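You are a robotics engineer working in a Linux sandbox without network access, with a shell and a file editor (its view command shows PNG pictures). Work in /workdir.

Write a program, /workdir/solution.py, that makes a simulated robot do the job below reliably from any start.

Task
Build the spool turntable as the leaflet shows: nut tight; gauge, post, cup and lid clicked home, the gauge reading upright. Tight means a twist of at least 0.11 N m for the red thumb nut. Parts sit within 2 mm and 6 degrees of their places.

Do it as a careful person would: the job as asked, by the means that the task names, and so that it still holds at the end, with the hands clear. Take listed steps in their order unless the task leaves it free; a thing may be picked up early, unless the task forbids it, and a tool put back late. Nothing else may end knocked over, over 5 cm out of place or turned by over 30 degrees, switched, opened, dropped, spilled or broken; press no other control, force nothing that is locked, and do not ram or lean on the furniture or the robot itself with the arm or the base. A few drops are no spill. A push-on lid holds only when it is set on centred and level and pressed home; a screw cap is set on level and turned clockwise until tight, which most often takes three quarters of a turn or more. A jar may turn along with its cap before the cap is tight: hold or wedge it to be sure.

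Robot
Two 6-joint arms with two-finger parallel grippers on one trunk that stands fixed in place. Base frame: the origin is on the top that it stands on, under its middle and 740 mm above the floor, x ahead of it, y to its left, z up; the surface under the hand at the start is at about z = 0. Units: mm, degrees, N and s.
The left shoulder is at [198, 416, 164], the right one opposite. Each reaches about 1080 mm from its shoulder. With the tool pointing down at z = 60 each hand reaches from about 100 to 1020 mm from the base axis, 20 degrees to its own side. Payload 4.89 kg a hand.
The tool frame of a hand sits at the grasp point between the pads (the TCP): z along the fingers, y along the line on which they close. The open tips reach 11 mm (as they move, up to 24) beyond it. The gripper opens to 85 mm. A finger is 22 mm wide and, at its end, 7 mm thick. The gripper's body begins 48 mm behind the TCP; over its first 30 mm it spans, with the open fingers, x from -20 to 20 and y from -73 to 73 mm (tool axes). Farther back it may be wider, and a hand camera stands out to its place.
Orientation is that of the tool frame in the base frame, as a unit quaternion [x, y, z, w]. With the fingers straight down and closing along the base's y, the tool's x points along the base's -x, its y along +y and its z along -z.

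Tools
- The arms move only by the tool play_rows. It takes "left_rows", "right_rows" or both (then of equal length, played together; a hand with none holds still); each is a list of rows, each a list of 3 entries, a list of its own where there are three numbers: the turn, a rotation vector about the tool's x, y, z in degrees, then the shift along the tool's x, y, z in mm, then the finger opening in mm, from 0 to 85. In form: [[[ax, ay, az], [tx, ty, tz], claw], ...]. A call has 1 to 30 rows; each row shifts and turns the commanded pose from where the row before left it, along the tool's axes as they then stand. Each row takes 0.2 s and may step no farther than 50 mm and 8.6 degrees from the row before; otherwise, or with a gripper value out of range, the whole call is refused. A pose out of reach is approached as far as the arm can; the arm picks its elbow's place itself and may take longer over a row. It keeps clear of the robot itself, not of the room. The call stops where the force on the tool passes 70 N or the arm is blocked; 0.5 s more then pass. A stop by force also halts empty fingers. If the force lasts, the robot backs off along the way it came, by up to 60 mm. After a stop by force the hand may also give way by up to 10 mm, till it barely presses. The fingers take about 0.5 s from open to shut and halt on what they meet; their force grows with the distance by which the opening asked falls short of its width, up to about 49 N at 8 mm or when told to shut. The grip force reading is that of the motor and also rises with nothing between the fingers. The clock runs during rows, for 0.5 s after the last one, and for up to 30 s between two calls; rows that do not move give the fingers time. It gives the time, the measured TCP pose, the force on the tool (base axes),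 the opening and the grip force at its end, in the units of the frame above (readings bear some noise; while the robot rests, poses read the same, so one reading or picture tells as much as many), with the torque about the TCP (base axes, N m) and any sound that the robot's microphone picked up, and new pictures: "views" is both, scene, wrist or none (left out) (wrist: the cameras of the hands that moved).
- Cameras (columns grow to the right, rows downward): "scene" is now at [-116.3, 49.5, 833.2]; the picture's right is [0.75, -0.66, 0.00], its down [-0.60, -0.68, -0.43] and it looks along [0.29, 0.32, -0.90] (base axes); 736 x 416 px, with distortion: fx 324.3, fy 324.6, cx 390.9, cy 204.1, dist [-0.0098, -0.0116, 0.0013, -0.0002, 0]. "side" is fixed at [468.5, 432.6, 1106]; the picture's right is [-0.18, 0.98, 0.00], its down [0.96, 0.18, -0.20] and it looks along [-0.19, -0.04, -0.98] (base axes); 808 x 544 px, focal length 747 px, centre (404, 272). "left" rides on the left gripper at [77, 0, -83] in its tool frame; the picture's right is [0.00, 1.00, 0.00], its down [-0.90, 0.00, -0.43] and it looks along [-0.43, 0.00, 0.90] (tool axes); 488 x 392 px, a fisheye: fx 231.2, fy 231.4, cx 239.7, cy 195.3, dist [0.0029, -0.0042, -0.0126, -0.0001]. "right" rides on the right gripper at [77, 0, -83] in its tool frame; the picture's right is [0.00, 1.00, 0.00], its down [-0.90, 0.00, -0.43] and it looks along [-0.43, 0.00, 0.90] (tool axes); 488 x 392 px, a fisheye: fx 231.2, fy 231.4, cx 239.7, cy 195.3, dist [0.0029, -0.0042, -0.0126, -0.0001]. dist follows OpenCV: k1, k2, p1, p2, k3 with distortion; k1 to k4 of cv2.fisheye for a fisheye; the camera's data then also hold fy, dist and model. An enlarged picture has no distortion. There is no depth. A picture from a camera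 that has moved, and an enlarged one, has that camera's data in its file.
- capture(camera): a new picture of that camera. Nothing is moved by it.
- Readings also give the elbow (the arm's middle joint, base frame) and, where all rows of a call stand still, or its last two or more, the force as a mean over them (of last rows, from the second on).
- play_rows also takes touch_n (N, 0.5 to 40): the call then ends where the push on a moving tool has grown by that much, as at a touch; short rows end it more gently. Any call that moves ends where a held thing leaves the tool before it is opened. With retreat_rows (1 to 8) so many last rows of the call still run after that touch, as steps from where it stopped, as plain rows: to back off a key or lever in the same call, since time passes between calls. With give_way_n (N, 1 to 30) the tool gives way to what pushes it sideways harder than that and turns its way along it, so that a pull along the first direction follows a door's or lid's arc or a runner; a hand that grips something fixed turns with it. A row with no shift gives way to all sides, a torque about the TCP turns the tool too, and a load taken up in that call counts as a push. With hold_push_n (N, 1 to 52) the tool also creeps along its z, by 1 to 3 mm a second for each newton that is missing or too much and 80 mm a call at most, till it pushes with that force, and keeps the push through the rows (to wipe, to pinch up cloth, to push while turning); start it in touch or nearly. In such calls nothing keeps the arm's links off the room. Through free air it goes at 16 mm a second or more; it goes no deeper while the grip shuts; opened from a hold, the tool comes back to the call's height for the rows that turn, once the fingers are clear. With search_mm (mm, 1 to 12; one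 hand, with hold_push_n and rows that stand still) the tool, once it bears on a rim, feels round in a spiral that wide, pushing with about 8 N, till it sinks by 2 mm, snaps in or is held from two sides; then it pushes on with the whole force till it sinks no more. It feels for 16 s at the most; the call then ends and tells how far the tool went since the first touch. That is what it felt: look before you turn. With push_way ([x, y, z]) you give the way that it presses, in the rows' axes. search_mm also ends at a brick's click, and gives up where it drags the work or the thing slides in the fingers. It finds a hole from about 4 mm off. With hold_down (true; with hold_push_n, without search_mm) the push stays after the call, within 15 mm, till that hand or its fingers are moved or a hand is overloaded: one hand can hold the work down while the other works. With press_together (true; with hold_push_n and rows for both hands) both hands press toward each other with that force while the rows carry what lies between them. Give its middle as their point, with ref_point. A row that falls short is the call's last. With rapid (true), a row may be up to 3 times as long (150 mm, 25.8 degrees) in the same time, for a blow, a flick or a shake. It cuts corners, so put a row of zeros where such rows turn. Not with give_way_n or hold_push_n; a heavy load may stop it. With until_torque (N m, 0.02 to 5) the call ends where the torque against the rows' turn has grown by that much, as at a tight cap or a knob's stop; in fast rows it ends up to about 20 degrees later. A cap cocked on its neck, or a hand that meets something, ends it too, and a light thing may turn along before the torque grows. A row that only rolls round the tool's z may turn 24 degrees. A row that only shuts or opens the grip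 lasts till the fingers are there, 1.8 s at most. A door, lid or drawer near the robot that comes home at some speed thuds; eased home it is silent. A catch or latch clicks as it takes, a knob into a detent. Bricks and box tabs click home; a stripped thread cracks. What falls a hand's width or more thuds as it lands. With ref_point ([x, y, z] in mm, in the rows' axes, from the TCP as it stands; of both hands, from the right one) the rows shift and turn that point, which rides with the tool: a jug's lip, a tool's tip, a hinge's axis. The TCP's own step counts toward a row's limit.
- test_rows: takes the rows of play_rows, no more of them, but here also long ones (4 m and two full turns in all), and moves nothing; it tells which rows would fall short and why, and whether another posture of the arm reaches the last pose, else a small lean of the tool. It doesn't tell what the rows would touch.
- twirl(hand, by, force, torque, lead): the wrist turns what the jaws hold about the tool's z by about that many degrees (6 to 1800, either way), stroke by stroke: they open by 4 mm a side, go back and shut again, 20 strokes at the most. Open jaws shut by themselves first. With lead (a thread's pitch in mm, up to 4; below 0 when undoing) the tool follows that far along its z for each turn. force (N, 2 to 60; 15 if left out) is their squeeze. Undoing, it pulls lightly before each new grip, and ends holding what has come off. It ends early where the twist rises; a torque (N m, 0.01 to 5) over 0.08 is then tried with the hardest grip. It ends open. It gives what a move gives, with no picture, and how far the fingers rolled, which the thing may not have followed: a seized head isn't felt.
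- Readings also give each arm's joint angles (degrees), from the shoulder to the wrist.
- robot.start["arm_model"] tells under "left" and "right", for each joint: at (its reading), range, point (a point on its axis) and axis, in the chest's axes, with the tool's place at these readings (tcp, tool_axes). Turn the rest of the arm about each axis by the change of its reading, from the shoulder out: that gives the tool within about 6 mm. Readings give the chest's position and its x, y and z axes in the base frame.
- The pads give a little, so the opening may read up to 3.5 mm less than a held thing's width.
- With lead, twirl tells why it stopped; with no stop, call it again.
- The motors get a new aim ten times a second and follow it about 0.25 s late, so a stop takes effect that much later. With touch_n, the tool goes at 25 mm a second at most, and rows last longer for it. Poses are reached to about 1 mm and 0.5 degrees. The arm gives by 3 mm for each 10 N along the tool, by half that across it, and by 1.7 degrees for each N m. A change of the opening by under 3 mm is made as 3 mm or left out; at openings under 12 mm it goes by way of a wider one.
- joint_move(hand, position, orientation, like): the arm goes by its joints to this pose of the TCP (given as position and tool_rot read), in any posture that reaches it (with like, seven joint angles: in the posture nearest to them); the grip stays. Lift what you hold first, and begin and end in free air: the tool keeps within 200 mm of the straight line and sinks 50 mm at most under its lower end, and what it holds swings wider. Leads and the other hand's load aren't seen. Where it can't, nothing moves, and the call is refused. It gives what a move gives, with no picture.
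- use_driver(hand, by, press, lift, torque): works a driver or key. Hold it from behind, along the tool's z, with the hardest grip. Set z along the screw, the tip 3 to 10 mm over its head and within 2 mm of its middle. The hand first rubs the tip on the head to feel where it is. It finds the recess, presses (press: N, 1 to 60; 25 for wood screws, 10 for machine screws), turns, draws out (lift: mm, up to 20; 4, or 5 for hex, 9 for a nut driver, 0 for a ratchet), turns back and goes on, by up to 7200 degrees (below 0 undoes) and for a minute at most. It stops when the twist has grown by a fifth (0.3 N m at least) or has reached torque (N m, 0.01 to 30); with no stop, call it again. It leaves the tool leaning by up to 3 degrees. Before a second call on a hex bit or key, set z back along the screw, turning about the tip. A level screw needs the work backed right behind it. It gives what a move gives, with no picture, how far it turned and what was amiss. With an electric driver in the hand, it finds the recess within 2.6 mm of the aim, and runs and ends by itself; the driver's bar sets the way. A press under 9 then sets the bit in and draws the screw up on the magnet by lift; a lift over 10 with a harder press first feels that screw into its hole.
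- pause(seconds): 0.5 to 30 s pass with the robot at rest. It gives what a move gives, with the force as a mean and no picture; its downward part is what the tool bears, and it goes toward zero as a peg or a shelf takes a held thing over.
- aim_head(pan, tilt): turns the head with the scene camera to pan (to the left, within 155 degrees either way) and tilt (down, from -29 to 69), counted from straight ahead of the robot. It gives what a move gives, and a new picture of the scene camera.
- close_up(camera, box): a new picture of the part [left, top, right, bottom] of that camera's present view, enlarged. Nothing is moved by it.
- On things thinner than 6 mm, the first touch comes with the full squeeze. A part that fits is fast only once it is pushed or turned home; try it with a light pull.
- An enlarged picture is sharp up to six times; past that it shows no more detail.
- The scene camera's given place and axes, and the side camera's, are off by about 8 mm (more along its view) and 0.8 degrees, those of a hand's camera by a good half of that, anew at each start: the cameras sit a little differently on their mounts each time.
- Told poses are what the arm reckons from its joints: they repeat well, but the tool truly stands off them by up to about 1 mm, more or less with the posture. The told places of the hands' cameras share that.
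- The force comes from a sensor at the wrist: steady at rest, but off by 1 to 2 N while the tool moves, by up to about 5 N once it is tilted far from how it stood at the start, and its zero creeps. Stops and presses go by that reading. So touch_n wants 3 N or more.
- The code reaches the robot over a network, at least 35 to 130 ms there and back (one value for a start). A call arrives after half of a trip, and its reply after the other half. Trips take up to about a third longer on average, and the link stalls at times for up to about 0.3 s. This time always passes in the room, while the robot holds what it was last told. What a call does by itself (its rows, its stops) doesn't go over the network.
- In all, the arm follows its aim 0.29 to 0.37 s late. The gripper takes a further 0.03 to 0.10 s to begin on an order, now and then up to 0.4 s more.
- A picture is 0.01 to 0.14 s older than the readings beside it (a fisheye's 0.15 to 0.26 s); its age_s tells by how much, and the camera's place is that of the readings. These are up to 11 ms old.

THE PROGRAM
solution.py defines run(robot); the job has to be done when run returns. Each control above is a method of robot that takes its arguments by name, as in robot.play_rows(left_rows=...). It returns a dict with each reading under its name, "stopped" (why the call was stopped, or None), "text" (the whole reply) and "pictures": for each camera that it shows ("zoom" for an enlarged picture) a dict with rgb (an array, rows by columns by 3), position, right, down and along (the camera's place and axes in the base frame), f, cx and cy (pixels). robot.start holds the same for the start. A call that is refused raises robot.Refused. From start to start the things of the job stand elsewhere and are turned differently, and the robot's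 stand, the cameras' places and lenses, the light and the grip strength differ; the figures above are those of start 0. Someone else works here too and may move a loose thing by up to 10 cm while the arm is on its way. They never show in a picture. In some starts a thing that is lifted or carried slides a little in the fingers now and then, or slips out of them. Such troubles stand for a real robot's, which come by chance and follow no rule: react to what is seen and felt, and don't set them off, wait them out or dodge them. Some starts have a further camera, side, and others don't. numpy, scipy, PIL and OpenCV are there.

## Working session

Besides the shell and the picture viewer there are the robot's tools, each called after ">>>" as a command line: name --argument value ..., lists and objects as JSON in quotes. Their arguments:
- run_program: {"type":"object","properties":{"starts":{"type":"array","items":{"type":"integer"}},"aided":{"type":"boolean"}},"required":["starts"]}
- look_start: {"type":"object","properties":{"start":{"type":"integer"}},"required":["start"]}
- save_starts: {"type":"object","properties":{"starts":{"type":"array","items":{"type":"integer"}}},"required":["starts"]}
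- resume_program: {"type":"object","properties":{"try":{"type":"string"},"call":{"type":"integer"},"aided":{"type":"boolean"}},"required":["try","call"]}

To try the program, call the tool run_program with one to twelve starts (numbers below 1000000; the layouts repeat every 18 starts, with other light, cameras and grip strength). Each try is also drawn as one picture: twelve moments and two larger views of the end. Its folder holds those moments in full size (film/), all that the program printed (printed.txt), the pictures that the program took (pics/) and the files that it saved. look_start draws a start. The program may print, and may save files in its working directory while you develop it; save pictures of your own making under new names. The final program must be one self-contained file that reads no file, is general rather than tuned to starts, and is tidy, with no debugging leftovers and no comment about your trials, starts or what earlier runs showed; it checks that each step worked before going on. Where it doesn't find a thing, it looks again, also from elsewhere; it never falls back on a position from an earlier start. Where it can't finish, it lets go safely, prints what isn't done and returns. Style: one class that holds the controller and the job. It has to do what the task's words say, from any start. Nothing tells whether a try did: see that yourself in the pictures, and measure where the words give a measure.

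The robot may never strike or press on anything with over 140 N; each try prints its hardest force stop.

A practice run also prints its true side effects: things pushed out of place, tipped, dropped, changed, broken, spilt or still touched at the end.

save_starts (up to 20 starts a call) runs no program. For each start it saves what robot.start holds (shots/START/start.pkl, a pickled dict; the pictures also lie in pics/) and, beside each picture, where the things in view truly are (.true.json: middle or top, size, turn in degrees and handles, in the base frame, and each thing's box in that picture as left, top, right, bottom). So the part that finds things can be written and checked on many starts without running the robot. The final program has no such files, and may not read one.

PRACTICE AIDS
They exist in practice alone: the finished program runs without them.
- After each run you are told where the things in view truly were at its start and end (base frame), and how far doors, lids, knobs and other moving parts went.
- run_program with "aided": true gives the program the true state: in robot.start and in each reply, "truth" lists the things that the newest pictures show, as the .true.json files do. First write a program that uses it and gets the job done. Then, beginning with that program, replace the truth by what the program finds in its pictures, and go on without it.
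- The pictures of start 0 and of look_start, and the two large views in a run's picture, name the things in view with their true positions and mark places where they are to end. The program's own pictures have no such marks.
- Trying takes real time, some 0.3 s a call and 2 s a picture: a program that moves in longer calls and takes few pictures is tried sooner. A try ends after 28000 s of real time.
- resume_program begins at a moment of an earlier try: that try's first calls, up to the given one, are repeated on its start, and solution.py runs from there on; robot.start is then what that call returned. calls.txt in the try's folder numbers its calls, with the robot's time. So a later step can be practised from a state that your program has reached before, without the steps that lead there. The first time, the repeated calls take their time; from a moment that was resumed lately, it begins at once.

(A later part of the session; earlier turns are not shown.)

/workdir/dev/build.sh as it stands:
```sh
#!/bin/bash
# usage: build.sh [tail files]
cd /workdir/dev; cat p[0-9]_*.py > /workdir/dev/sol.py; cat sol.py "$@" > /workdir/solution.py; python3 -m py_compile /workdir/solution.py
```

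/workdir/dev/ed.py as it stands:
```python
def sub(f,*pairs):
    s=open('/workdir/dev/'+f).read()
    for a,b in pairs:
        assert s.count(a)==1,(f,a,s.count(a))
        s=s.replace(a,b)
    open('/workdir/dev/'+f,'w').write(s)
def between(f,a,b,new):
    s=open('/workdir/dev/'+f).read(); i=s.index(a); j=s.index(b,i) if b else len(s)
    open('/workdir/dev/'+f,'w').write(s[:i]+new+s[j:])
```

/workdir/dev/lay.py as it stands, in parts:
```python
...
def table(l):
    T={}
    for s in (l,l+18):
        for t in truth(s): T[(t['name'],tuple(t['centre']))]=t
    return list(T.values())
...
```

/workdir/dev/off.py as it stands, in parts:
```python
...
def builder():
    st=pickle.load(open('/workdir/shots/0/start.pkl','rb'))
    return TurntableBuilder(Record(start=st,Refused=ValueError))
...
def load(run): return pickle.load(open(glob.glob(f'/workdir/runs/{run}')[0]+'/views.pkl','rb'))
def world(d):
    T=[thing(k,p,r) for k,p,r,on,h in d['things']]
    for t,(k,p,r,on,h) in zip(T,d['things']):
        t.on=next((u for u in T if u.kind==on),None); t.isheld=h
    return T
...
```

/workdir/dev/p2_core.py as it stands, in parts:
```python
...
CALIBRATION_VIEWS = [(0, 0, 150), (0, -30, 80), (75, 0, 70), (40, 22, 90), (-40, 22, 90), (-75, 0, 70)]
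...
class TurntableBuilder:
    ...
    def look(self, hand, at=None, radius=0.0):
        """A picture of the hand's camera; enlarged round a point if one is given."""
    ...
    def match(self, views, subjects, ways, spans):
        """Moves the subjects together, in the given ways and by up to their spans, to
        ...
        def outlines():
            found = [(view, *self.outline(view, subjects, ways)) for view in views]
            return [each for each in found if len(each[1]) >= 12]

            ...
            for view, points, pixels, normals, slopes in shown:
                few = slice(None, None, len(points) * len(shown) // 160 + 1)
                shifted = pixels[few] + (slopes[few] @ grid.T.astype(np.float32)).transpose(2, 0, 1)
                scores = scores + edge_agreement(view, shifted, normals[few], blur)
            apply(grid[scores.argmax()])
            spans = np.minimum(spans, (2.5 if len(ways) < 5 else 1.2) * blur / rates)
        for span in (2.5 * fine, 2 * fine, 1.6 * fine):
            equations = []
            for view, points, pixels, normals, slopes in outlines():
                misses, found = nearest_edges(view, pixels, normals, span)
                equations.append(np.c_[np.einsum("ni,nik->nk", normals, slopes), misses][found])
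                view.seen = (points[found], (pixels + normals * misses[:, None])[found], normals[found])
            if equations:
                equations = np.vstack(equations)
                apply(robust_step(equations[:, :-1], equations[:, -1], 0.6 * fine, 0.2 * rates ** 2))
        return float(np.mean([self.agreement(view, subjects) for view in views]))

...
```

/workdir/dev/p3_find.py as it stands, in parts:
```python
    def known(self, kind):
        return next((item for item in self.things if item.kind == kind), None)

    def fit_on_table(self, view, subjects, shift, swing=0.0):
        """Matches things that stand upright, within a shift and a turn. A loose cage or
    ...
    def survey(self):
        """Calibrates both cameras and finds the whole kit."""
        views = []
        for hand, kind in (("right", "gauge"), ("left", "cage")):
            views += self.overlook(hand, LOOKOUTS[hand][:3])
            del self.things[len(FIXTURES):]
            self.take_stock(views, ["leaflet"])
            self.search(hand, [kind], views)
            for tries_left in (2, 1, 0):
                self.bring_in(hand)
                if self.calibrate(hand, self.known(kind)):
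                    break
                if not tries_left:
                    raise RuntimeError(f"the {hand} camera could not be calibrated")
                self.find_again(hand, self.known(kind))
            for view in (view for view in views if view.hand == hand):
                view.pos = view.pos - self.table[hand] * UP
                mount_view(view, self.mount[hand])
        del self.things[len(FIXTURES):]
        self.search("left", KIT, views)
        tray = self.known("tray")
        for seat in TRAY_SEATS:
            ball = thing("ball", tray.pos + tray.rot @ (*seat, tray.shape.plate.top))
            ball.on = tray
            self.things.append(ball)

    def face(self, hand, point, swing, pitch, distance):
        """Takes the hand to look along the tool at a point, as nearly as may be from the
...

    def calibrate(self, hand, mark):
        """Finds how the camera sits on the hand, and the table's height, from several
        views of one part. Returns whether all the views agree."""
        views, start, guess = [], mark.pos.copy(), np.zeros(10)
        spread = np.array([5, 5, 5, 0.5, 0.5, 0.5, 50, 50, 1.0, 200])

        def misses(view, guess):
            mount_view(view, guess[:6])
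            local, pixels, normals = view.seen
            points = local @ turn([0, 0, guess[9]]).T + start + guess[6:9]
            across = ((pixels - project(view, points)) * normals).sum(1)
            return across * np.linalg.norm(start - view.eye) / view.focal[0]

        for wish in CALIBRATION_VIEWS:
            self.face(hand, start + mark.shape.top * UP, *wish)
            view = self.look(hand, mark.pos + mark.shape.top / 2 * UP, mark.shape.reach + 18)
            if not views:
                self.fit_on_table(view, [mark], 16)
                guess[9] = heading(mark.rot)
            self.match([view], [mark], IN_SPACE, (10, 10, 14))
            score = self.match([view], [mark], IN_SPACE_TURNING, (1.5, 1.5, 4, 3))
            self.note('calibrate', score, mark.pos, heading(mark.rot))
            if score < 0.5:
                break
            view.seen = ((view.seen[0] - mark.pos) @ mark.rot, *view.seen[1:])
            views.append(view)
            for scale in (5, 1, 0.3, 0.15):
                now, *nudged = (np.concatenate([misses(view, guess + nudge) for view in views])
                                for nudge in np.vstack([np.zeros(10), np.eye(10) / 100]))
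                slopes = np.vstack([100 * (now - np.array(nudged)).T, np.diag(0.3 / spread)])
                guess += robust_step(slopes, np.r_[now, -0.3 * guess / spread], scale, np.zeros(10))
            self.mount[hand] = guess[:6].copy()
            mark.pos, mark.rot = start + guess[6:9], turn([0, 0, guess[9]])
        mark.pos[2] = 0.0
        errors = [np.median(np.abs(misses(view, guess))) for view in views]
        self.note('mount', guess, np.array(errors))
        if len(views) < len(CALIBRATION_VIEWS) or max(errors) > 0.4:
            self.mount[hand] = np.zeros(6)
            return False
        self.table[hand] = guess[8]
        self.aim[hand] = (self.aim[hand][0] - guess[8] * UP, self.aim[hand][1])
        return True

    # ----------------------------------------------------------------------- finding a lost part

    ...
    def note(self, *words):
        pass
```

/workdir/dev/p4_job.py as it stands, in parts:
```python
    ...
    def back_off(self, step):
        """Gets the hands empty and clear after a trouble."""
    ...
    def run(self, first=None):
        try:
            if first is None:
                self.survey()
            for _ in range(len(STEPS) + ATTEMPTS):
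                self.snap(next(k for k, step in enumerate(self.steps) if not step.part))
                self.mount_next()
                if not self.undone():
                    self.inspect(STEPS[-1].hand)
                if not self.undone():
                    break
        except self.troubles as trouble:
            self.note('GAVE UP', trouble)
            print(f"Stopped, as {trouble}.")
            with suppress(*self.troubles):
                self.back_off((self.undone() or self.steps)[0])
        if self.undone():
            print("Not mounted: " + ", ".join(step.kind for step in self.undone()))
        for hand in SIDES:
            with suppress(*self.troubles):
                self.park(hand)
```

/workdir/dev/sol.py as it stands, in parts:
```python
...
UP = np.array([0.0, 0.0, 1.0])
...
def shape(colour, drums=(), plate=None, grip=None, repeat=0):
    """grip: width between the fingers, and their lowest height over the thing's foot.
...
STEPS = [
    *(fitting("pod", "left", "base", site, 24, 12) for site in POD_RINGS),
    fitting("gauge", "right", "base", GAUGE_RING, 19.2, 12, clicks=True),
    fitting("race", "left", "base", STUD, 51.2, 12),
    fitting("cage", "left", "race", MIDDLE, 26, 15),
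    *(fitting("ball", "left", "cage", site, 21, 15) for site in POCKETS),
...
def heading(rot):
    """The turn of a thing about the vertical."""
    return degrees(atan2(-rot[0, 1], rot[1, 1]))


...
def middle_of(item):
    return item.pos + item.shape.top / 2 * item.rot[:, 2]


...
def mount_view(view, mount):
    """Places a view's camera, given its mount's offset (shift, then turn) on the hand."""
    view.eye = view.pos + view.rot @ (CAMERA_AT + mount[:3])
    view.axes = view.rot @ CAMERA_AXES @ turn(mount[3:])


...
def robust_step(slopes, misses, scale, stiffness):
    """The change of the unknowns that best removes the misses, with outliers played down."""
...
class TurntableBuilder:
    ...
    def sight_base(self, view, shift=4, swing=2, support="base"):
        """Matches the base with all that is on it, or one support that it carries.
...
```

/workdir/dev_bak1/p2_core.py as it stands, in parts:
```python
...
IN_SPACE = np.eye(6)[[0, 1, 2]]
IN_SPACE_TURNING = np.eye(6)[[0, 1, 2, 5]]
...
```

```bash
cd /workdir/dev && cat > cal3.py <<'EOF'
from off import *
O=pickle.load(open('/tmp/cal2.pkl','rb'))
def solve(M,lat=0.3,al=0.6,rs=0.27,ss=(3,3,6),ts=0.5,scale=2.5):
    start=M[0]['world']*[1,1,0]+M[0]['h']*UP; spread=np.array([*ss,rs,rs,rs,50,50,ts]); g=np.zeros(9)
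    def misses(g):
        out=[]
        for m in M:
            v=Record(pos=m['pos'],rot=m['rot']); mount_view(v,g[:6])
            e=m['local']-(start+g[6:9]-v.eye)@v.axes; ray=m['local']/np.linalg.norm(m['local'])
            a=e@ray; out.append((e-a*ray)/lat+a*ray/al)
        return np.concatenate(out)
    for _ in range(2):
        now=misses(g); S=np.array([100*(now-misses(g+n)) for n in np.eye(9)/100]).T
        g=robust_step(S,now+S@g,scale,1/spread**2) if scale<50 and 0 else None or irls(S,now+S@g,scale,1/spread**2)
    r=misses(g); C=np.linalg.inv(S.T@S+np.diag(1/spread**2))
    nll=0.5*(r@r+((g/spread)**2).sum())+len(M)*(2*np.log(lat)+np.log(al))+np.log(spread).sum()-0.5*np.linalg.slogdet(C)[1]
    return g,r.reshape(-1,3),nll,np.sqrt(np.diag(C)),start
def irls(S,y,scale,st):
    w=np.ones(len(y))
    for _ in range(6):
        x=np.linalg.solve((S.T*w)@S+np.diag(st),(S.T*w)@y); w=1/(1+((y-S@x)/scale)**2)
    return x
if __name__=='__main__':
    A=[(n,*e) for n,es in O.items() for e in es]
    for lat,al,rs,ts in [(.2,.4,.27,.5),(.3,.4,.27,.5),(.3,.3,.27,.5),(.4,.4,.27,.5),(.3,.6,.27,.5),(.3,.4,.2,.5),(.3,.4,.35,.5),(.3,.4,.27,.3),(.3,.4,.27,.8)]:
        print(lat,al,rs,ts,round(sum(solve(M,lat,al,rs,ts=ts,scale=99)[2] for *_,M in A),1))
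    for n,h,g0,err,M in sorted(A,key=lambda a:(a[1],int(a[0].split('start')[1]))):
        g,r,nll,sd,start=solve(M,.3,.4)
        print(n,h[0],g[:6],round(g[8],2),np.linalg.norm(r,axis=1).round(1),' old',g0[:6].round(1))
    print(sd)
EOF
python3 cal3.py | cut -c1-170
```

```text
0.2 0.4 0.27 0.5 260.8
0.3 0.4 0.27 0.5 387.8
0.3 0.3 0.27 0.5 325.1
0.4 0.4 0.27 0.5 504.1
0.3 0.6 0.27 0.5 500.9
0.3 0.4 0.2 0.5 380.2
0.3 0.4 0.35 0.5 399.7
0.3 0.4 0.27 0.3 377.7
0.3 0.4 0.27 0.8 404.8
035_start0 l [ 1.31 -0.04 -2.68 -0.13  0.15  0.06] 0.26 [1.2 0.2 0.5 1.1 0.4 0.4]  old [ 1.7 -0.7 -2.8 -0.3  0.3  0.1]
036_start0 l [ 1.48  0.13 -2.38 -0.18  0.12  0.06] 0.06 [1.  0.5 0.3 0.9 0.3 0.6]  old [ 2.1  0.1 -2.1 -0.4  0.1  0.4]
035_start1 l [-3.5   4.28  7.98 -0.13  0.1  -0.02] 0.11 [0.4 0.6 0.5 1.4 0.2 0.4]  old [-3.2  3.7  8.2 -0.2  0.3 -0.4]
035_start3 l [-0.75  1.61 -0.56  0.02  0.2   0.08] 0.08 [0.7 0.6 0.6 1.3 0.1 0.3]  old [-0.8  0.9 -0.6  0.   0.4  0. ]
035_start4 l [-0.86  0.94  2.16 -0.11 -0.11 -0.06] 0.22 [1.2 0.2 0.5 1.1 1.1 0.4]  old [-0.7  1.9  2.2 -0.2 -0.4  0.3]
035_start7 l [ 2.54  0.52 -6.88 -0.1   0.11  0.05] 0.01 [0.7 0.5 0.5 0.3 0.6 0.2]  old [ 3.1  0.4 -6.6 -0.3  0.1  0.2]
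036_start7 l [ 2.39  0.55 -7.16 -0.1   0.1   0.05] 0.23 [0.7 0.6 0.4 0.5 0.4 0.6]  old [ 2.8  0.3 -7.2 -0.2  0.2  0.1]
037_start7 l [ 2.48  0.84 -7.06 -0.1   0.01 -0.01] 0.17 [1.  0.3 0.3 0.8 1.1 0.4]  old [ 2.9  0.4 -7.  -0.2  0.1 -0.2]
035_start9 l [ 1.22 -3.44 -7.76 -0.06  0.05  0.05] -0.02 [1.1 0.2 0.1 0.8 0.6 0.3]  old [ 1.2 -4.8 -7.7 -0.1  0.4 -0.4]
036_start10 l [-0.83  2.82 -3.53 -0.25 -0.03 -0.06] -0.1 [1.2 1.1 0.2 1.5 0.7 0.2]  old [-0.   3.  -3.1 -0.5 -0.1 -0.2]
036_start11 l [ 3.71  1.1  -0.77 -0.02  0.01 -0.  ] 0.14 [0.4 0.4 0.3 0.5 0.4 0.4]  old [ 4.   1.8 -0.7 -0.1 -0.2  0.4]
036_start13 l [ 0.4  -1.69  0.48  0.   -0.08 -0.03] 0.04 [0.5 0.1 0.4 0.5 0.5 0.5]  old [ 0.4 -1.7  0.5 -0.  -0.1 -0.1]
037_start13 l [ 0.43 -1.63  0.49 -0.   -0.13 -0.04] 0.11 [0.3 0.4 0.4 0.7 0.4 0.3]  old [ 0.5 -1.1  0.6 -0.  -0.3  0.1]
038_start13 l [ 0.5  -1.46  0.47 -0.03 -0.16 -0.05] 0.2 [0.4 0.5 0.6 0.3 0.3 0.8]  old [ 0.6 -0.3  0.3 -0.1 -0.5  0.5]
036_start16 l [ 0.05  2.79  2.76  0.1  -0.07 -0.06] -0.04 [0.8 0.6 0.2 1.1 0.7 0.8]  old [-0.2  3.3  3.   0.2 -0.2 -0.1]
037_start16 l [-0.24  2.78  2.33  0.15 -0.06 -0.04] 0.3 [0.9 0.8 0.9 0.9 1.4 0.5]  old [-0.7  4.2  2.   0.3 -0.5  0.6]
037_start109 l [-3.6  -1.38  0.51  0.11 -0.15 -0.07] 0.27 [0.8 1.  0.7 0.7 0.4 0.4]  old [-4.3 -2.2 -0.   0.3  0.2 -0.9]
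038_start109 l [-3.49 -1.48  0.98  0.04 -0.14 -0.05] -0.04 [0.7 0.5 0.1 0.3 0.4 0.3]  old [-4.  -1.7  0.8  0.2 -0.1 -0.5]
034_start110 l [-7.1   3.74  7.62 -0.11  0.04 -0.04] -0.08 [0.4 0.4 0.5 0.8 0.7 0.4]  old [-7.2  3.3  7.8 -0.1  0.2 -0.4]
034_start112 l [-6.02  0.02 11.87  0.06 -0.07 -0.04] 0.13 [0.8 0.4 0.1 0.6 0.4 0.2]  old [-6.5  0.3 11.7  0.2 -0.2 -0.1]
037_start113 l [ 2.58  4.83 -4.67 -0.    0.14 -0.  ] 0.24 [0.3 0.5 0.4 1.3 0.8 0.5]  old [ 2.8  4.5 -4.8 -0.1  0.2 -0.2]
037_start114 l [ 1.33 -0.97  5.29  0.19 -0.03 -0.01] -0.01 [0.5 0.4 0.5 0.4 0.8 0.3]  old [ 0.8 -1.3  5.1  0.4  0.1 -0.2]
038_start115 l [-1.97 -1.73  2.94 -0.25 -0.08 -0.  ] -0.09 [0.9 0.9 0.1 0.3 0.6 0.2]  old [-1.3 -0.8  3.4 -0.5 -0.4  0.5]
039_start115 l [-2.17 -1.42  2.72 -0.18 -0.18 -0.07] -0.09 [1.  0.2 0.3 0.3 0.7 0.5]  old [-1.7 -0.2  3.1 -0.3 -0.6  0.4]
038_start116 l [ 1.2  -0.86  5.09  0.13 -0.04 -0.01] -0.12 [0.4 0.6 0.4 1.1 0.1 0.2]  old [ 1.  -1.   5.3  0.2 -0.  -0.1]
039_start116 l [ 1.04 -0.98  4.77  0.17 -0.01  0.01] 0.05 [0.4 0.5 0.6 0.9 0.6 0.6]  old [ 0.7 -0.8  4.6  0.3 -0.1  0.1]
038_start117 l [-5.39 -4.22  4.15 -0.15  0.04  0.07] 0.16 [0.7 0.5 0.4 0.7 0.2 0.4]  old [-5.3 -4.5  4.  -0.2  0.1  0.4]
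039_start117 l [-5.47 -3.98  3.93 -0.11 -0.01  0.03] 0.21 [1.1 0.3 0.4 0.8 0.5 0.4]  old [-5.6 -4.1  3.8 -0.1  0.   0.2]
038_start118 l [-2.34  1.29  1.16 -0.03 -0.08 -0.04] -0.07 [0.8 0.3 0.3 0.4 0.4 0.1]  old [-2.5  2.4  1.2  0.  -0.5  0.6]
039_start118 l [-2.67  1.11  0.58  0.09  0.01  0.01] 0.16 [0.5 1.  0.3 0.6 0.8 0.4]  old [-2.9  2.   0.5  0.2 -0.3  0.6]
039_start119 l [ 3.41  3.   -3.45 -0.12  0.2   0.05] 0.04 [1.  0.5 0.5 1.1 1.6 0.6]  old [ 4.   2.1 -3.  -0.3  0.5 -0.2]
039_start119 l [ 3.33  3.07 -3.87 -0.09  0.18  0.02] 0.3 [0.7 0.8 0.6 1.3 1.4 0.3]  old [ 3.8  0.2 -3.9 -0.2  1.1 -1.5]
034_start120 l [ 1.92 -2.12 -9.7  -0.1   0.12  0.1 ] 0.06 [0.7 0.6 0.4 0.4 1.  0.7]  old [ 2.4 -1.2 -9.6 -0.2 -0.2  1.3]
039_start121 l [-0.6  -1.05 -2.04  0.05  0.05  0.04] 0.06 [0.4 0.4 0.1 0.5 0.5 0.4]  old [-0.7 -1.8 -2.   0.1  0.3 -0.2]
034_start122 l [-2.27 -1.92  4.73 -0.13  0.14  0.08] -0.07 [0.9 0.6 0.3 0.6 0.5 0.4]  old [-2.  -3.1  4.9 -0.2  0.5 -0.2]
034_start125 l [-1.1   1.92 -4.68  0.1   0.28  0.11] 0.04 [1.5 1.3 0.1 2.  0.5 0.4]  old [-1.5  1.6 -4.8  0.2  0.4  0.8]
035_start0 r [ 2.97 -3.25 -8.96 -0.02  0.08  0.08] -0.01 [0.7 0.3 1.  0.4 0.6 0.5]  old [ 3.  -3.7 -9.1 -0.   0.2  0.2]
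036_start0 r [ 2.96 -3.27 -8.95 -0.02  0.07  0.08] 0.01 [1.2 0.7 0.8 0.2 1.3 0.4]  old [ 3.2 -2.4 -9.1 -0.1 -0.2  1. ]
035_start1 r [-0.33 -1.46 -3.18 -0.08  0.12  0.08] -0.05 [0.9 0.7 0.7 0.8 0.7 1. ]  old [-0.1 -1.2 -3.3 -0.1  0.   0.7]
035_start3 r [-5.39 -3.52 11.4  -0.27 -0.07  0.03] 0.08 [0.9 0.6 0.7 0.5 0.6 0.8]  old [-5.1 -4.5 11.2 -0.4  0.3 -0.6]
035_start4 r [-1.66  0.82 -7.77  0.17  0.01 -0.  ] -0.42 [1.  0.5 0.4 1.1 0.4 0.6]  old [-2.4  0.3 -7.9  0.4  0.2 -0.4]
035_start7 r [ 1.25  1.8   0.4  -0.25  0.14  0.04] -0.28 [0.5 0.4 0.9 0.5 0.6 0.6]  old [ 2.1  0.6  0.5 -0.5  0.5 -0.6]
036_start7 r [ 1.29  1.76  0.49 -0.27  0.15  0.05] -0.35 [0.7 0.4 0.9 0.6 0.6 0.7]  old [ 2.3  2.   0.7 -0.6  0.1  0.3]
037_start7 r [ 1.29  1.73  0.4  -0.26  0.16  0.06] -0.26 [0.6 0.8 0.9 0.4 0.7 0.8]  old [ 2.2  1.5  0.4 -0.5  0.2  0. ]
035_start9 r [-4.94  0.57 -2.07  0.1   0.11  0.06] 0.17 [1.2 0.7 0.5 0.6 1.1 0.8]  old [-5.6  0.5 -2.6  0.3  0.1  0.3]
036_start10 r [-1.99  2.09  5.84 -0.26 -0.07 -0.05] -0.08 [0.7 0.6 0.8 0.6 0.3 0.5]  old [-1.3  2.4  6.  -0.5 -0.2 -0. ]
036_start11 r [ 0.34 -0.5   6.44 -0.16  0.1   0.06] 0.02 [1.5 0.4 0.5 0.8 0.8 0.5]  old [ 0.8  0.8  6.6 -0.3 -0.3  1.2]
036_start13 r [-0.2  -4.16 -8.45 -0.09 -0.23 -0.06] -0.05 [0.6 0.4 0.1 0.5 0.7 0.2]  old [ 0.1 -4.6 -8.5 -0.2 -0.1 -0.7]
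037_start13 r [-0.2  -4.11 -8.37 -0.09 -0.23 -0.06] 0.01 [0.6 0.2 0.8 0.3 0.5 0.6]  old [-0.  -3.7 -8.4 -0.2 -0.4 -0.2]
038_start13 r [-0.12 -4.12 -8.36 -0.11 -0.22 -0.06] -0.02 [0.8 0.4 0.5 0.2 0.5 0.8]  old [ 0.3 -4.7 -8.3 -0.3 -0.  -0.9]
036_start16 r [ 1.59 -1.28 -5.87 -0.02  0.03  0.03] -0.04 [0.3 0.4 0.2 0.5 0.3 0.2]  old [ 1.7 -1.6 -5.8 -0.1  0.1 -0.1]
037_start16 r [ 1.62 -1.29 -5.68 -0.04  0.    0.02] -0.13 [0.8 0.3 0.4 0.6 0.9 0.6]  old [ 1.7 -1.5 -5.7 -0.1  0.1  0. ]
037_start109 r [ 0.35  1.9  -0.    0.1   0.29  0.1 ] -0.01 [1.3 1.4 0.6 0.9 0.7 1.1]  old [ 0.  -0.3 -0.3  0.2  1.  -0.7]
038_start109 r [0.34 1.94 0.27 0.07 0.32 0.13] -0.24 [1.1 1.  0.4 0.3 0.5 0.7]  old [0.1 0.7 0.3 0.2 0.7 0.1]
034_start110 r [ 1.42 -0.66  2.52 -0.12  0.03  0.02] -0.28 [0.7 0.8 0.7 0.6 0.4 0.6]  old [ 1.8 -1.8  2.8 -0.2  0.4 -0.5]
034_start112 r [-7.19 -4.26 10.97 -0.16  0.13  0.11] -0.04 [0.9 0.2 0.8 0.3 0.7 0.7]  old [-7.1 -4.8 11.1 -0.2  0.3  0.4]
037_start113 r [ 3.87  0.81 -0.96 -0.09 -0.23 -0.12] 0.12 [1.2 0.2 0.5 0.2 0.6 0.6]  old [ 4.4  1.9 -0.9 -0.2 -0.6 -0.1]
037_start114 r [-0.66  0.44  1.98  0.11  0.16  0.07] 0.04 [1.5 0.5 0.3 0.4 0.4 0.6]  old [-1.6 -1.4  1.7  0.4  0.8 -0.7]
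038_start115 r [ 1.99  3.41 -6.29  0.   -0.06 -0.07] 0.04 [1.1 0.8 0.5 0.4 1.4 0.8]  old [ 3.4  4.6 -6.5 -0.4 -0.4  0.1]
039_start115 r [ 1.84  3.09 -6.57  0.04  0.02 -0.02] 0.07 [0.4 0.5 0.4 0.7 0.8 0.6]  old [ 2.6  3.9 -6.7 -0.2 -0.2  0.2]
038_start116 r [-3.95  2.06  1.99  0.04 -0.11 -0.07] -0.1 [0.7 0.6 0.5 0.2 0.3 0.5]  old [-4.4  1.6  1.8  0.2  0.1 -0.9]
039_start116 r [-4.06  2.21  1.68  0.07 -0.14 -0.09] -0.05 [1.3 0.6 0.4 0.5 0.6 0.2]  old [-4.7  2.5  1.5  0.3 -0.2 -0.5]
038_start117 r [-1.44 -2.07 -4.09 -0.16 -0.16 -0.05] -0.37 [0.7 1.2 0.7 1.1 0.7 0.7]  old [-1.4 -4.  -3.2 -0.2  0.5 -1.5]
039_start117 r [-1.58 -2.17 -3.96 -0.16 -0.14 -0.05] -0.4 [1.2 1.5 0.5 1.3 0.6 0.5]  old [-2.1 -6.7 -3.1 -0.1  1.4 -3.4]
038_start118 r [ 1.34  5.14  0.73 -0.07  0.09 -0.02] -0.11 [0.9 0.9 0.5 0.6 0.4 0.5]  old [ 1.5  7.4  1.  -0.2 -0.6  1.3]
039_start118 r [ 1.15  4.87  0.52 -0.03  0.19  0.04] -0.06 [0.4 0.4 0.3 0.5 0.8 0.3]  old [ 1.3  4.8  0.7 -0.1  0.2  0.1]
039_start119 r [ 0.26  4.03  1.47 -0.03 -0.25 -0.17] -0.06 [1.4 0.6 0.7 0.8 0.4 0.7]  old [ 0.4  6.3  1.4 -0.1 -1.   0.4]
034_start120 r [ 0.96 -2.41 -6.39  0.08 -0.02  0.02] -0.06 [0.6 1.3 0.3 1.3 1.3 0.9]  old [ 0.2 -2.8 -6.2  0.3  0.1 -0.1]
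039_start121 r [-1.47  1.74  3.14 -0.    0.13  0.05] 0.07 [0.4 1.  0.4 1.1 0.3 0.5]  old [-1.5  2.2  2.8  0.  -0.   0.6]
034_start122 r [0.56 4.37 0.27 0.03 0.23 0.05] 0.04 [0.8 0.6 0.3 0.6 0.7 0.7]  old [ 0.6  4.1 -0.   0.   0.3  0. ]
034_start125 r [-3.35 -3.9  -0.76  0.03 -0.06  0.02] -0.2 [1.1 0.2 1.  0.4 0.5 0.6]  old [-3.9 -4.2 -1.   0.2  0.  -0. ]
[0.58 0.66 0.41 0.19 0.2  0.26 0.18 0.17 0.32]
```

```bash
cd /workdir/dev && cat > cal4.py <<'EOF'
from cal3 import *
A=[(n,*e) for n,es in O.items() for e in es]
for lat,al,rs,ts in [(.1,.1,.27,.3),(.15,.15,.27,.3),(.2,.2,.27,.3),(.25,.25,.27,.3),(.15,.15,.2,.3),(.15,.15,.35,.3),(.15,.15,.27,.2),(.15,.15,.27,.5),(.2,.2,.27,.5),(.15,.2,.27,.3),(.2,.15,.27,.3)]:
    R=[(n,h,solve(M,lat,al,rs,ts=ts,scale=99)) for n,h,_,_,M in A]
    G={}
    for n,h,r in R: G.setdefault((n.split('start')[1],h),[]).append(r[0])
    rep=np.sqrt(np.mean([np.var(v,axis=0,ddof=1) for v in G.values() if len(v)>1],axis=0))
    print(lat,al,rs,ts,round(sum(r[2] for *_,r in R),1),'rep',rep[:6],round(rep[8],2),'rms',np.sqrt(np.mean([r[0]**2 for *_,r in R],0))[[0,1,2,3,4,5,8]],'maxres',round(max(np.linalg.norm(r[1],axis=1).max() for *_,r in R)*lat,2))
G={}
for n,h,g,_,M in A: G.setdefault((n.split('start')[1],h),[]).append(g[:9])
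print('old rep',np.sqrt(np.mean([np.var(v,axis=0,ddof=1) for v in G.values() if len(v)>1],axis=0)))
print('yaw spread',np.sort([np.ptp([m['yaw'] for m in M]) for *_,M in A]).round(1)[-10:], 'min score',np.sort([min(m['sc'] for m in M) for *_,M in A])[:8])
EOF
python3 cal4.py | cut -c1-190
```

```text
0.1 0.1 0.27 0.3 360.7 rep [0.2  0.21 0.31 0.06 0.06 0.08] 0.19 rms [2.83 2.65 5.12 0.24 0.24 0.13 0.27] maxres 0.7
0.15 0.15 0.27 0.3 119.9 rep [0.18 0.19 0.27 0.06 0.06 0.05] 0.15 rms [2.79 2.63 5.12 0.21 0.21 0.11 0.21] maxres 0.7
0.2 0.2 0.27 0.3 142.9 rep [0.16 0.17 0.23 0.05 0.05 0.04] 0.12 rms [2.75 2.6  5.12 0.18 0.19 0.09 0.16] maxres 0.71
0.25 0.25 0.27 0.3 222.8 rep [0.14 0.14 0.2  0.04 0.04 0.03] 0.09 rms [2.71 2.58 5.13 0.16 0.16 0.08 0.13] maxres 0.71
0.15 0.15 0.2 0.3 122.0 rep [0.16 0.17 0.26 0.05 0.05 0.04] 0.15 rms [2.77 2.65 5.12 0.18 0.18 0.09 0.21] maxres 0.7
0.15 0.15 0.35 0.3 129.8 rep [0.2  0.2  0.27 0.06 0.06 0.07] 0.15 rms [2.8  2.6  5.12 0.23 0.23 0.13 0.21] maxres 0.7
0.15 0.15 0.27 0.2 120.0 rep [0.19 0.19 0.23 0.06 0.06 0.05] 0.1 rms [2.79 2.63 5.12 0.21 0.21 0.11 0.14] maxres 0.71
0.15 0.15 0.27 0.5 130.7 rep [0.18 0.19 0.31 0.05 0.06 0.05] 0.2 rms [2.79 2.63 5.12 0.21 0.21 0.11 0.28] maxres 0.7
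0.2 0.2 0.27 0.5 154.1 rep [0.16 0.17 0.28 0.05 0.05 0.04] 0.18 rms [2.75 2.6  5.13 0.18 0.19 0.09 0.25] maxres 0.7
0.15 0.2 0.27 0.3 90.1 rep [0.18 0.2  0.25 0.06 0.06 0.05] 0.14 rms [2.79 2.62 5.12 0.21 0.21 0.11 0.19] maxres 0.57
0.2 0.15 0.27 0.3 164.5 rep [0.2  0.17 0.25 0.06 0.05 0.04] 0.13 rms [2.75 2.61 5.13 0.2  0.19 0.09 0.2 ] maxres 0.85
old rep [0.25 0.85 0.36 0.07 0.27 0.52 0.15 0.16 0.28]
yaw spread [0.3 0.3 0.3 0.3 0.3 0.3 0.3 0.4 0.4 0.5] min score [0.65 0.65 0.65 0.66 0.66 0.68 0.68 0.71]
```

```bash
cd /workdir/dev && cat ed.py && python3 - <<'EOF'
from ed import *
between('p3_find.py','    def calibrate(self, hand, mark):','    # ----------------------------------------------------------------------- finding a lost part','''    def calibrate(self, hand, mark):
        """Finds how the camera sits on the hand, and the table's height, from several
        views of one part. Returns whether all the views agree."""
        start, top = mark.pos.copy(), mark.shape.drums[0].top * UP
        sightings, guess = [], np.zeros(9)

        def misses(guess):
            for view, _ in sightings:
                mount_view(view, guess[:6])
            return np.ravel([seen - (start + top + guess[6:] - view.eye) @ view.axes
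                             for view, seen in sightings])

        for wish in CALIBRATION_VIEWS:
            self.face(hand, start + mark.shape.top * UP, *wish)
            view = self.look(hand, middle_of(mark), mark.shape.reach + 18)
            if not sightings:
                self.fit_on_table(view, [mark], 16)
            self.match([view], [mark], IN_SPACE, (10, 10, 14))
            score = self.match([view], [mark], IN_SPACE_TURNING, (1.5, 1.5, 4, 3))
            self.note('calibrate', score, mark.pos, heading(mark.rot))
            if score < 0.5:
                break
            sightings.append((view, (mark.pos + top - view.eye) @ view.axes))
            now = misses(guess)
            slopes = np.array([100 * (now - misses(guess + nudge)) for nudge in np.eye(9) / 100])
            guess = np.linalg.solve(slopes @ slopes.T + np.diag((SIGHTING_SPREAD / CALIBRATION_SPREAD) ** 2),
                                    slopes @ (now + guess @ slopes))
            self.mount[hand], mark.pos = guess[:6], start + guess[6:]
        mark.pos[2] = 0.0
        self.note('mount', guess, np.abs(misses(guess)).reshape(-1, 3).max(1))
        if len(sightings) < len(CALIBRATION_VIEWS) or np.abs(misses(guess)).max() > 7 * SIGHTING_SPREAD:
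            self.mount[hand] = np.zeros(6)
            return False
        self.table[hand] = guess[8]
        self.aim[hand] = (self.aim[hand][0] - guess[8] * UP, self.aim[hand][1])
        return True

''')
sub('p2_core.py',("                view.seen = (points[found], (pixels + normals * misses[:, None])[found], normals[found])\n",""),
("            for view, points, pixels, normals, slopes in outlines():\n                misses","            for view, _, pixels, normals, slopes in outlines():\n                misses"),
("KIT = (","""# How far a calibration's unknowns commonly stray: the camera's shift and turn on the hand,
# then the shift of the part that is looked at, whose height is that of the table.
CALIBRATION_SPREAD, SIGHTING_SPREAD = np.array([3, 3, 6, 0.3, 0.3, 0.3, 50, 50, 0.4]), 0.2
KIT = ("""))
EOF
grep -n "\.seen" p[0-9]*.py; sed -n '/def calibrate/,/finding a lost/p' p3_find.py | tail -8; ./build.sh t_rec.py t_run.py
cat > cal5.py <<'EOF'
# replay the new calibrate on saved views
from off import *
for run in sys.argv[1:]:
    D=load(run+'*'); log=open(glob.glob(f'/workdir/runs/{run}*')[0]+'/log.txt').read()
    ts=[float(t) for t in re.findall(r'NOTE #\d+ (\d+)s calibrate',log)]
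    for hand,kind in (('right','gauge'),('left','cage')):
        V=[d for d in D if d['dist'] is None and round(d['t']) in ts and d['hand']==hand][-6:]
        b=builder(); b.things=world(V[0]); it=iter(V); b.face=lambda *a:None
        b.look=lambda h,*a: view(next(it),b.mount[h]); b.note=lambda *w: print(*[np.round(x,2) if not isinstance(x,str) else x for x in w]) if w[0]=='mount' else None
        print(run,hand,b.calibrate(hand,b.known(kind)))
        n=0
        for d in D:
            if d['hand']==hand and d['dist'] is not None and d['t']>V[-1]['t']+100 and d['pos'][2]>110 and any(t[0]=='base' for t in d['things']):
                d=dict(d); d['pos']=d['pos']+(d['table']-b.table[hand])*UP
                v=view(d,b.mount[hand]); b.things=world(d); b.held=None
                ok=b.sight_base(v,10,5); print('   ',round(d['t']),ok,b.known('base').pos,round(heading(b.known('base').rot),2)); n+=1
                if n>2: break
EOF
python3 cal5.py 039_start117 039_start119 038_start118
```

```text
def sub(f,*pairs):
    s=open('/workdir/dev/'+f).read()
    for a,b in pairs:
        assert s.count(a)==1,(f,a,s.count(a))
        s=s.replace(a,b)
    open('/workdir/dev/'+f,'w').write(s)
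def between(f,a,b,new):
    s=open('/workdir/dev/'+f).read(); i=s.index(a); j=s.index(b,i) if b else len(s)
    open('/workdir/dev/'+f,'w').write(s[:i]+new+s[j:])
p4_job.py:231:                if self.in_sight(view, rim, [part]).all() and not self.seen_on_site(hand, step, part):
p4_job.py:463:        if not self.seen_on_site(step.hand, step, part) and not (step.clicks and self.clicked):
        if len(sightings) < len(CALIBRATION_VIEWS) or np.abs(misses(guess)).max() > 7 * SIGHTING_SPREAD:
            self.mount[hand] = np.zeros(6)
            return False
        self.table[hand] = guess[8]
        self.aim[hand] = (self.aim[hand][0] - guess[8] * UP, self.aim[hand][1])
        return True

    # ----------------------------------------------------------------------- finding a lost part
mount [-1.36 -1.91 -3.57 -0.23 -0.24 -0.09  4.89 -4.05 -0.57] [0.23 0.3  0.1  0.29 0.18 0.29]
039_start117 right True
    278 True [271.78 414.41   0.  ] -94.55
    315 True [271.69 414.1    0.  ] -94.57
    321 True [271.81 413.26   0.  ] -94.34
mount [-5.43 -4.13  3.85 -0.13  0.04  0.04  7.61  0.85  0.31] [0.33 0.05 0.12 0.28 0.14 0.13]
039_start117 left True
    466 True [271.92 415.11   0.  ] -94.1
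    503 True [272.16 415.18   0.  ] -94.08
    508 True [272.35 415.22   0.  ] -94.07
mount [ 0.4   4.65  1.53 -0.06 -0.45 -0.28  0.91  1.17 -0.1 ] [0.23 0.19 0.14 0.18 0.04 0.12]
039_start119 right True
    372 True [250.   424.24   0.  ] -96.15
    1028 True [250.19 422.92   0.  ] -95.94
    1031 True [249.98 423.03   0.  ] -95.97
mount [ 3.66  2.92 -4.16 -0.18  0.26 -0.02 -3.54  5.21  0.58] [0.13 0.3  0.1  0.54 0.33 0.18]
039_start119 left True
    302 True [250.55 422.72   0.  ] -95.98
    302 True [250.54 422.76   0.  ] -95.98
    462 True [250.36 422.14   0.  ] -95.76
mount [ 1.52  5.17  0.85 -0.13  0.08 -0.03 -0.11  7.49 -0.16] [0.17 0.2  0.14 0.19 0.14 0.2 ]
038_start118 right True
    421 True [303.29 426.79   0.  ] -96.96
    455 True [303.57 426.67   0.  ] -96.89
    463 True [300.59 425.72   0.  ] -95.75
mount [-2.37  1.48  1.22 -0.02 -0.14 -0.05  1.28  3.35 -0.08] [0.15 0.05 0.08 0.09 0.09 0.03]
038_start118 left True
    299 True [302.6  425.58   0.  ] -96.94
    307 True [303.61 424.84   0.  ] -96.92
    350 True [302.61 425.36   0.  ] -96.88
```

```bash
cd /workdir/dev && python3 - <<'EOF'
from ed import *
sub('p3_find.py',("        self.table[hand] = guess[8]\n","        self.table[hand] += guess[8]\n"),
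("""            for view in (view for view in views if view.hand == hand):
                view.pos = view.pos - self.table[hand] * UP
                mount_view(view, self.mount[hand])
""","""            for view in views:
                mount_view(view, self.mount[view.hand])
"""))
sub('p4_job.py',("""            if first is None:
                self.survey()
""","""            if first is None:
                try:
                    self.survey()
                except self.troubles as trouble:
                    self.note('TROUBLE', trouble)
                    self.back_off(STEPS[0])
                    self.survey()
"""))
EOF
./build.sh t_rec.py t_run.py
```

```text
(no output)
```

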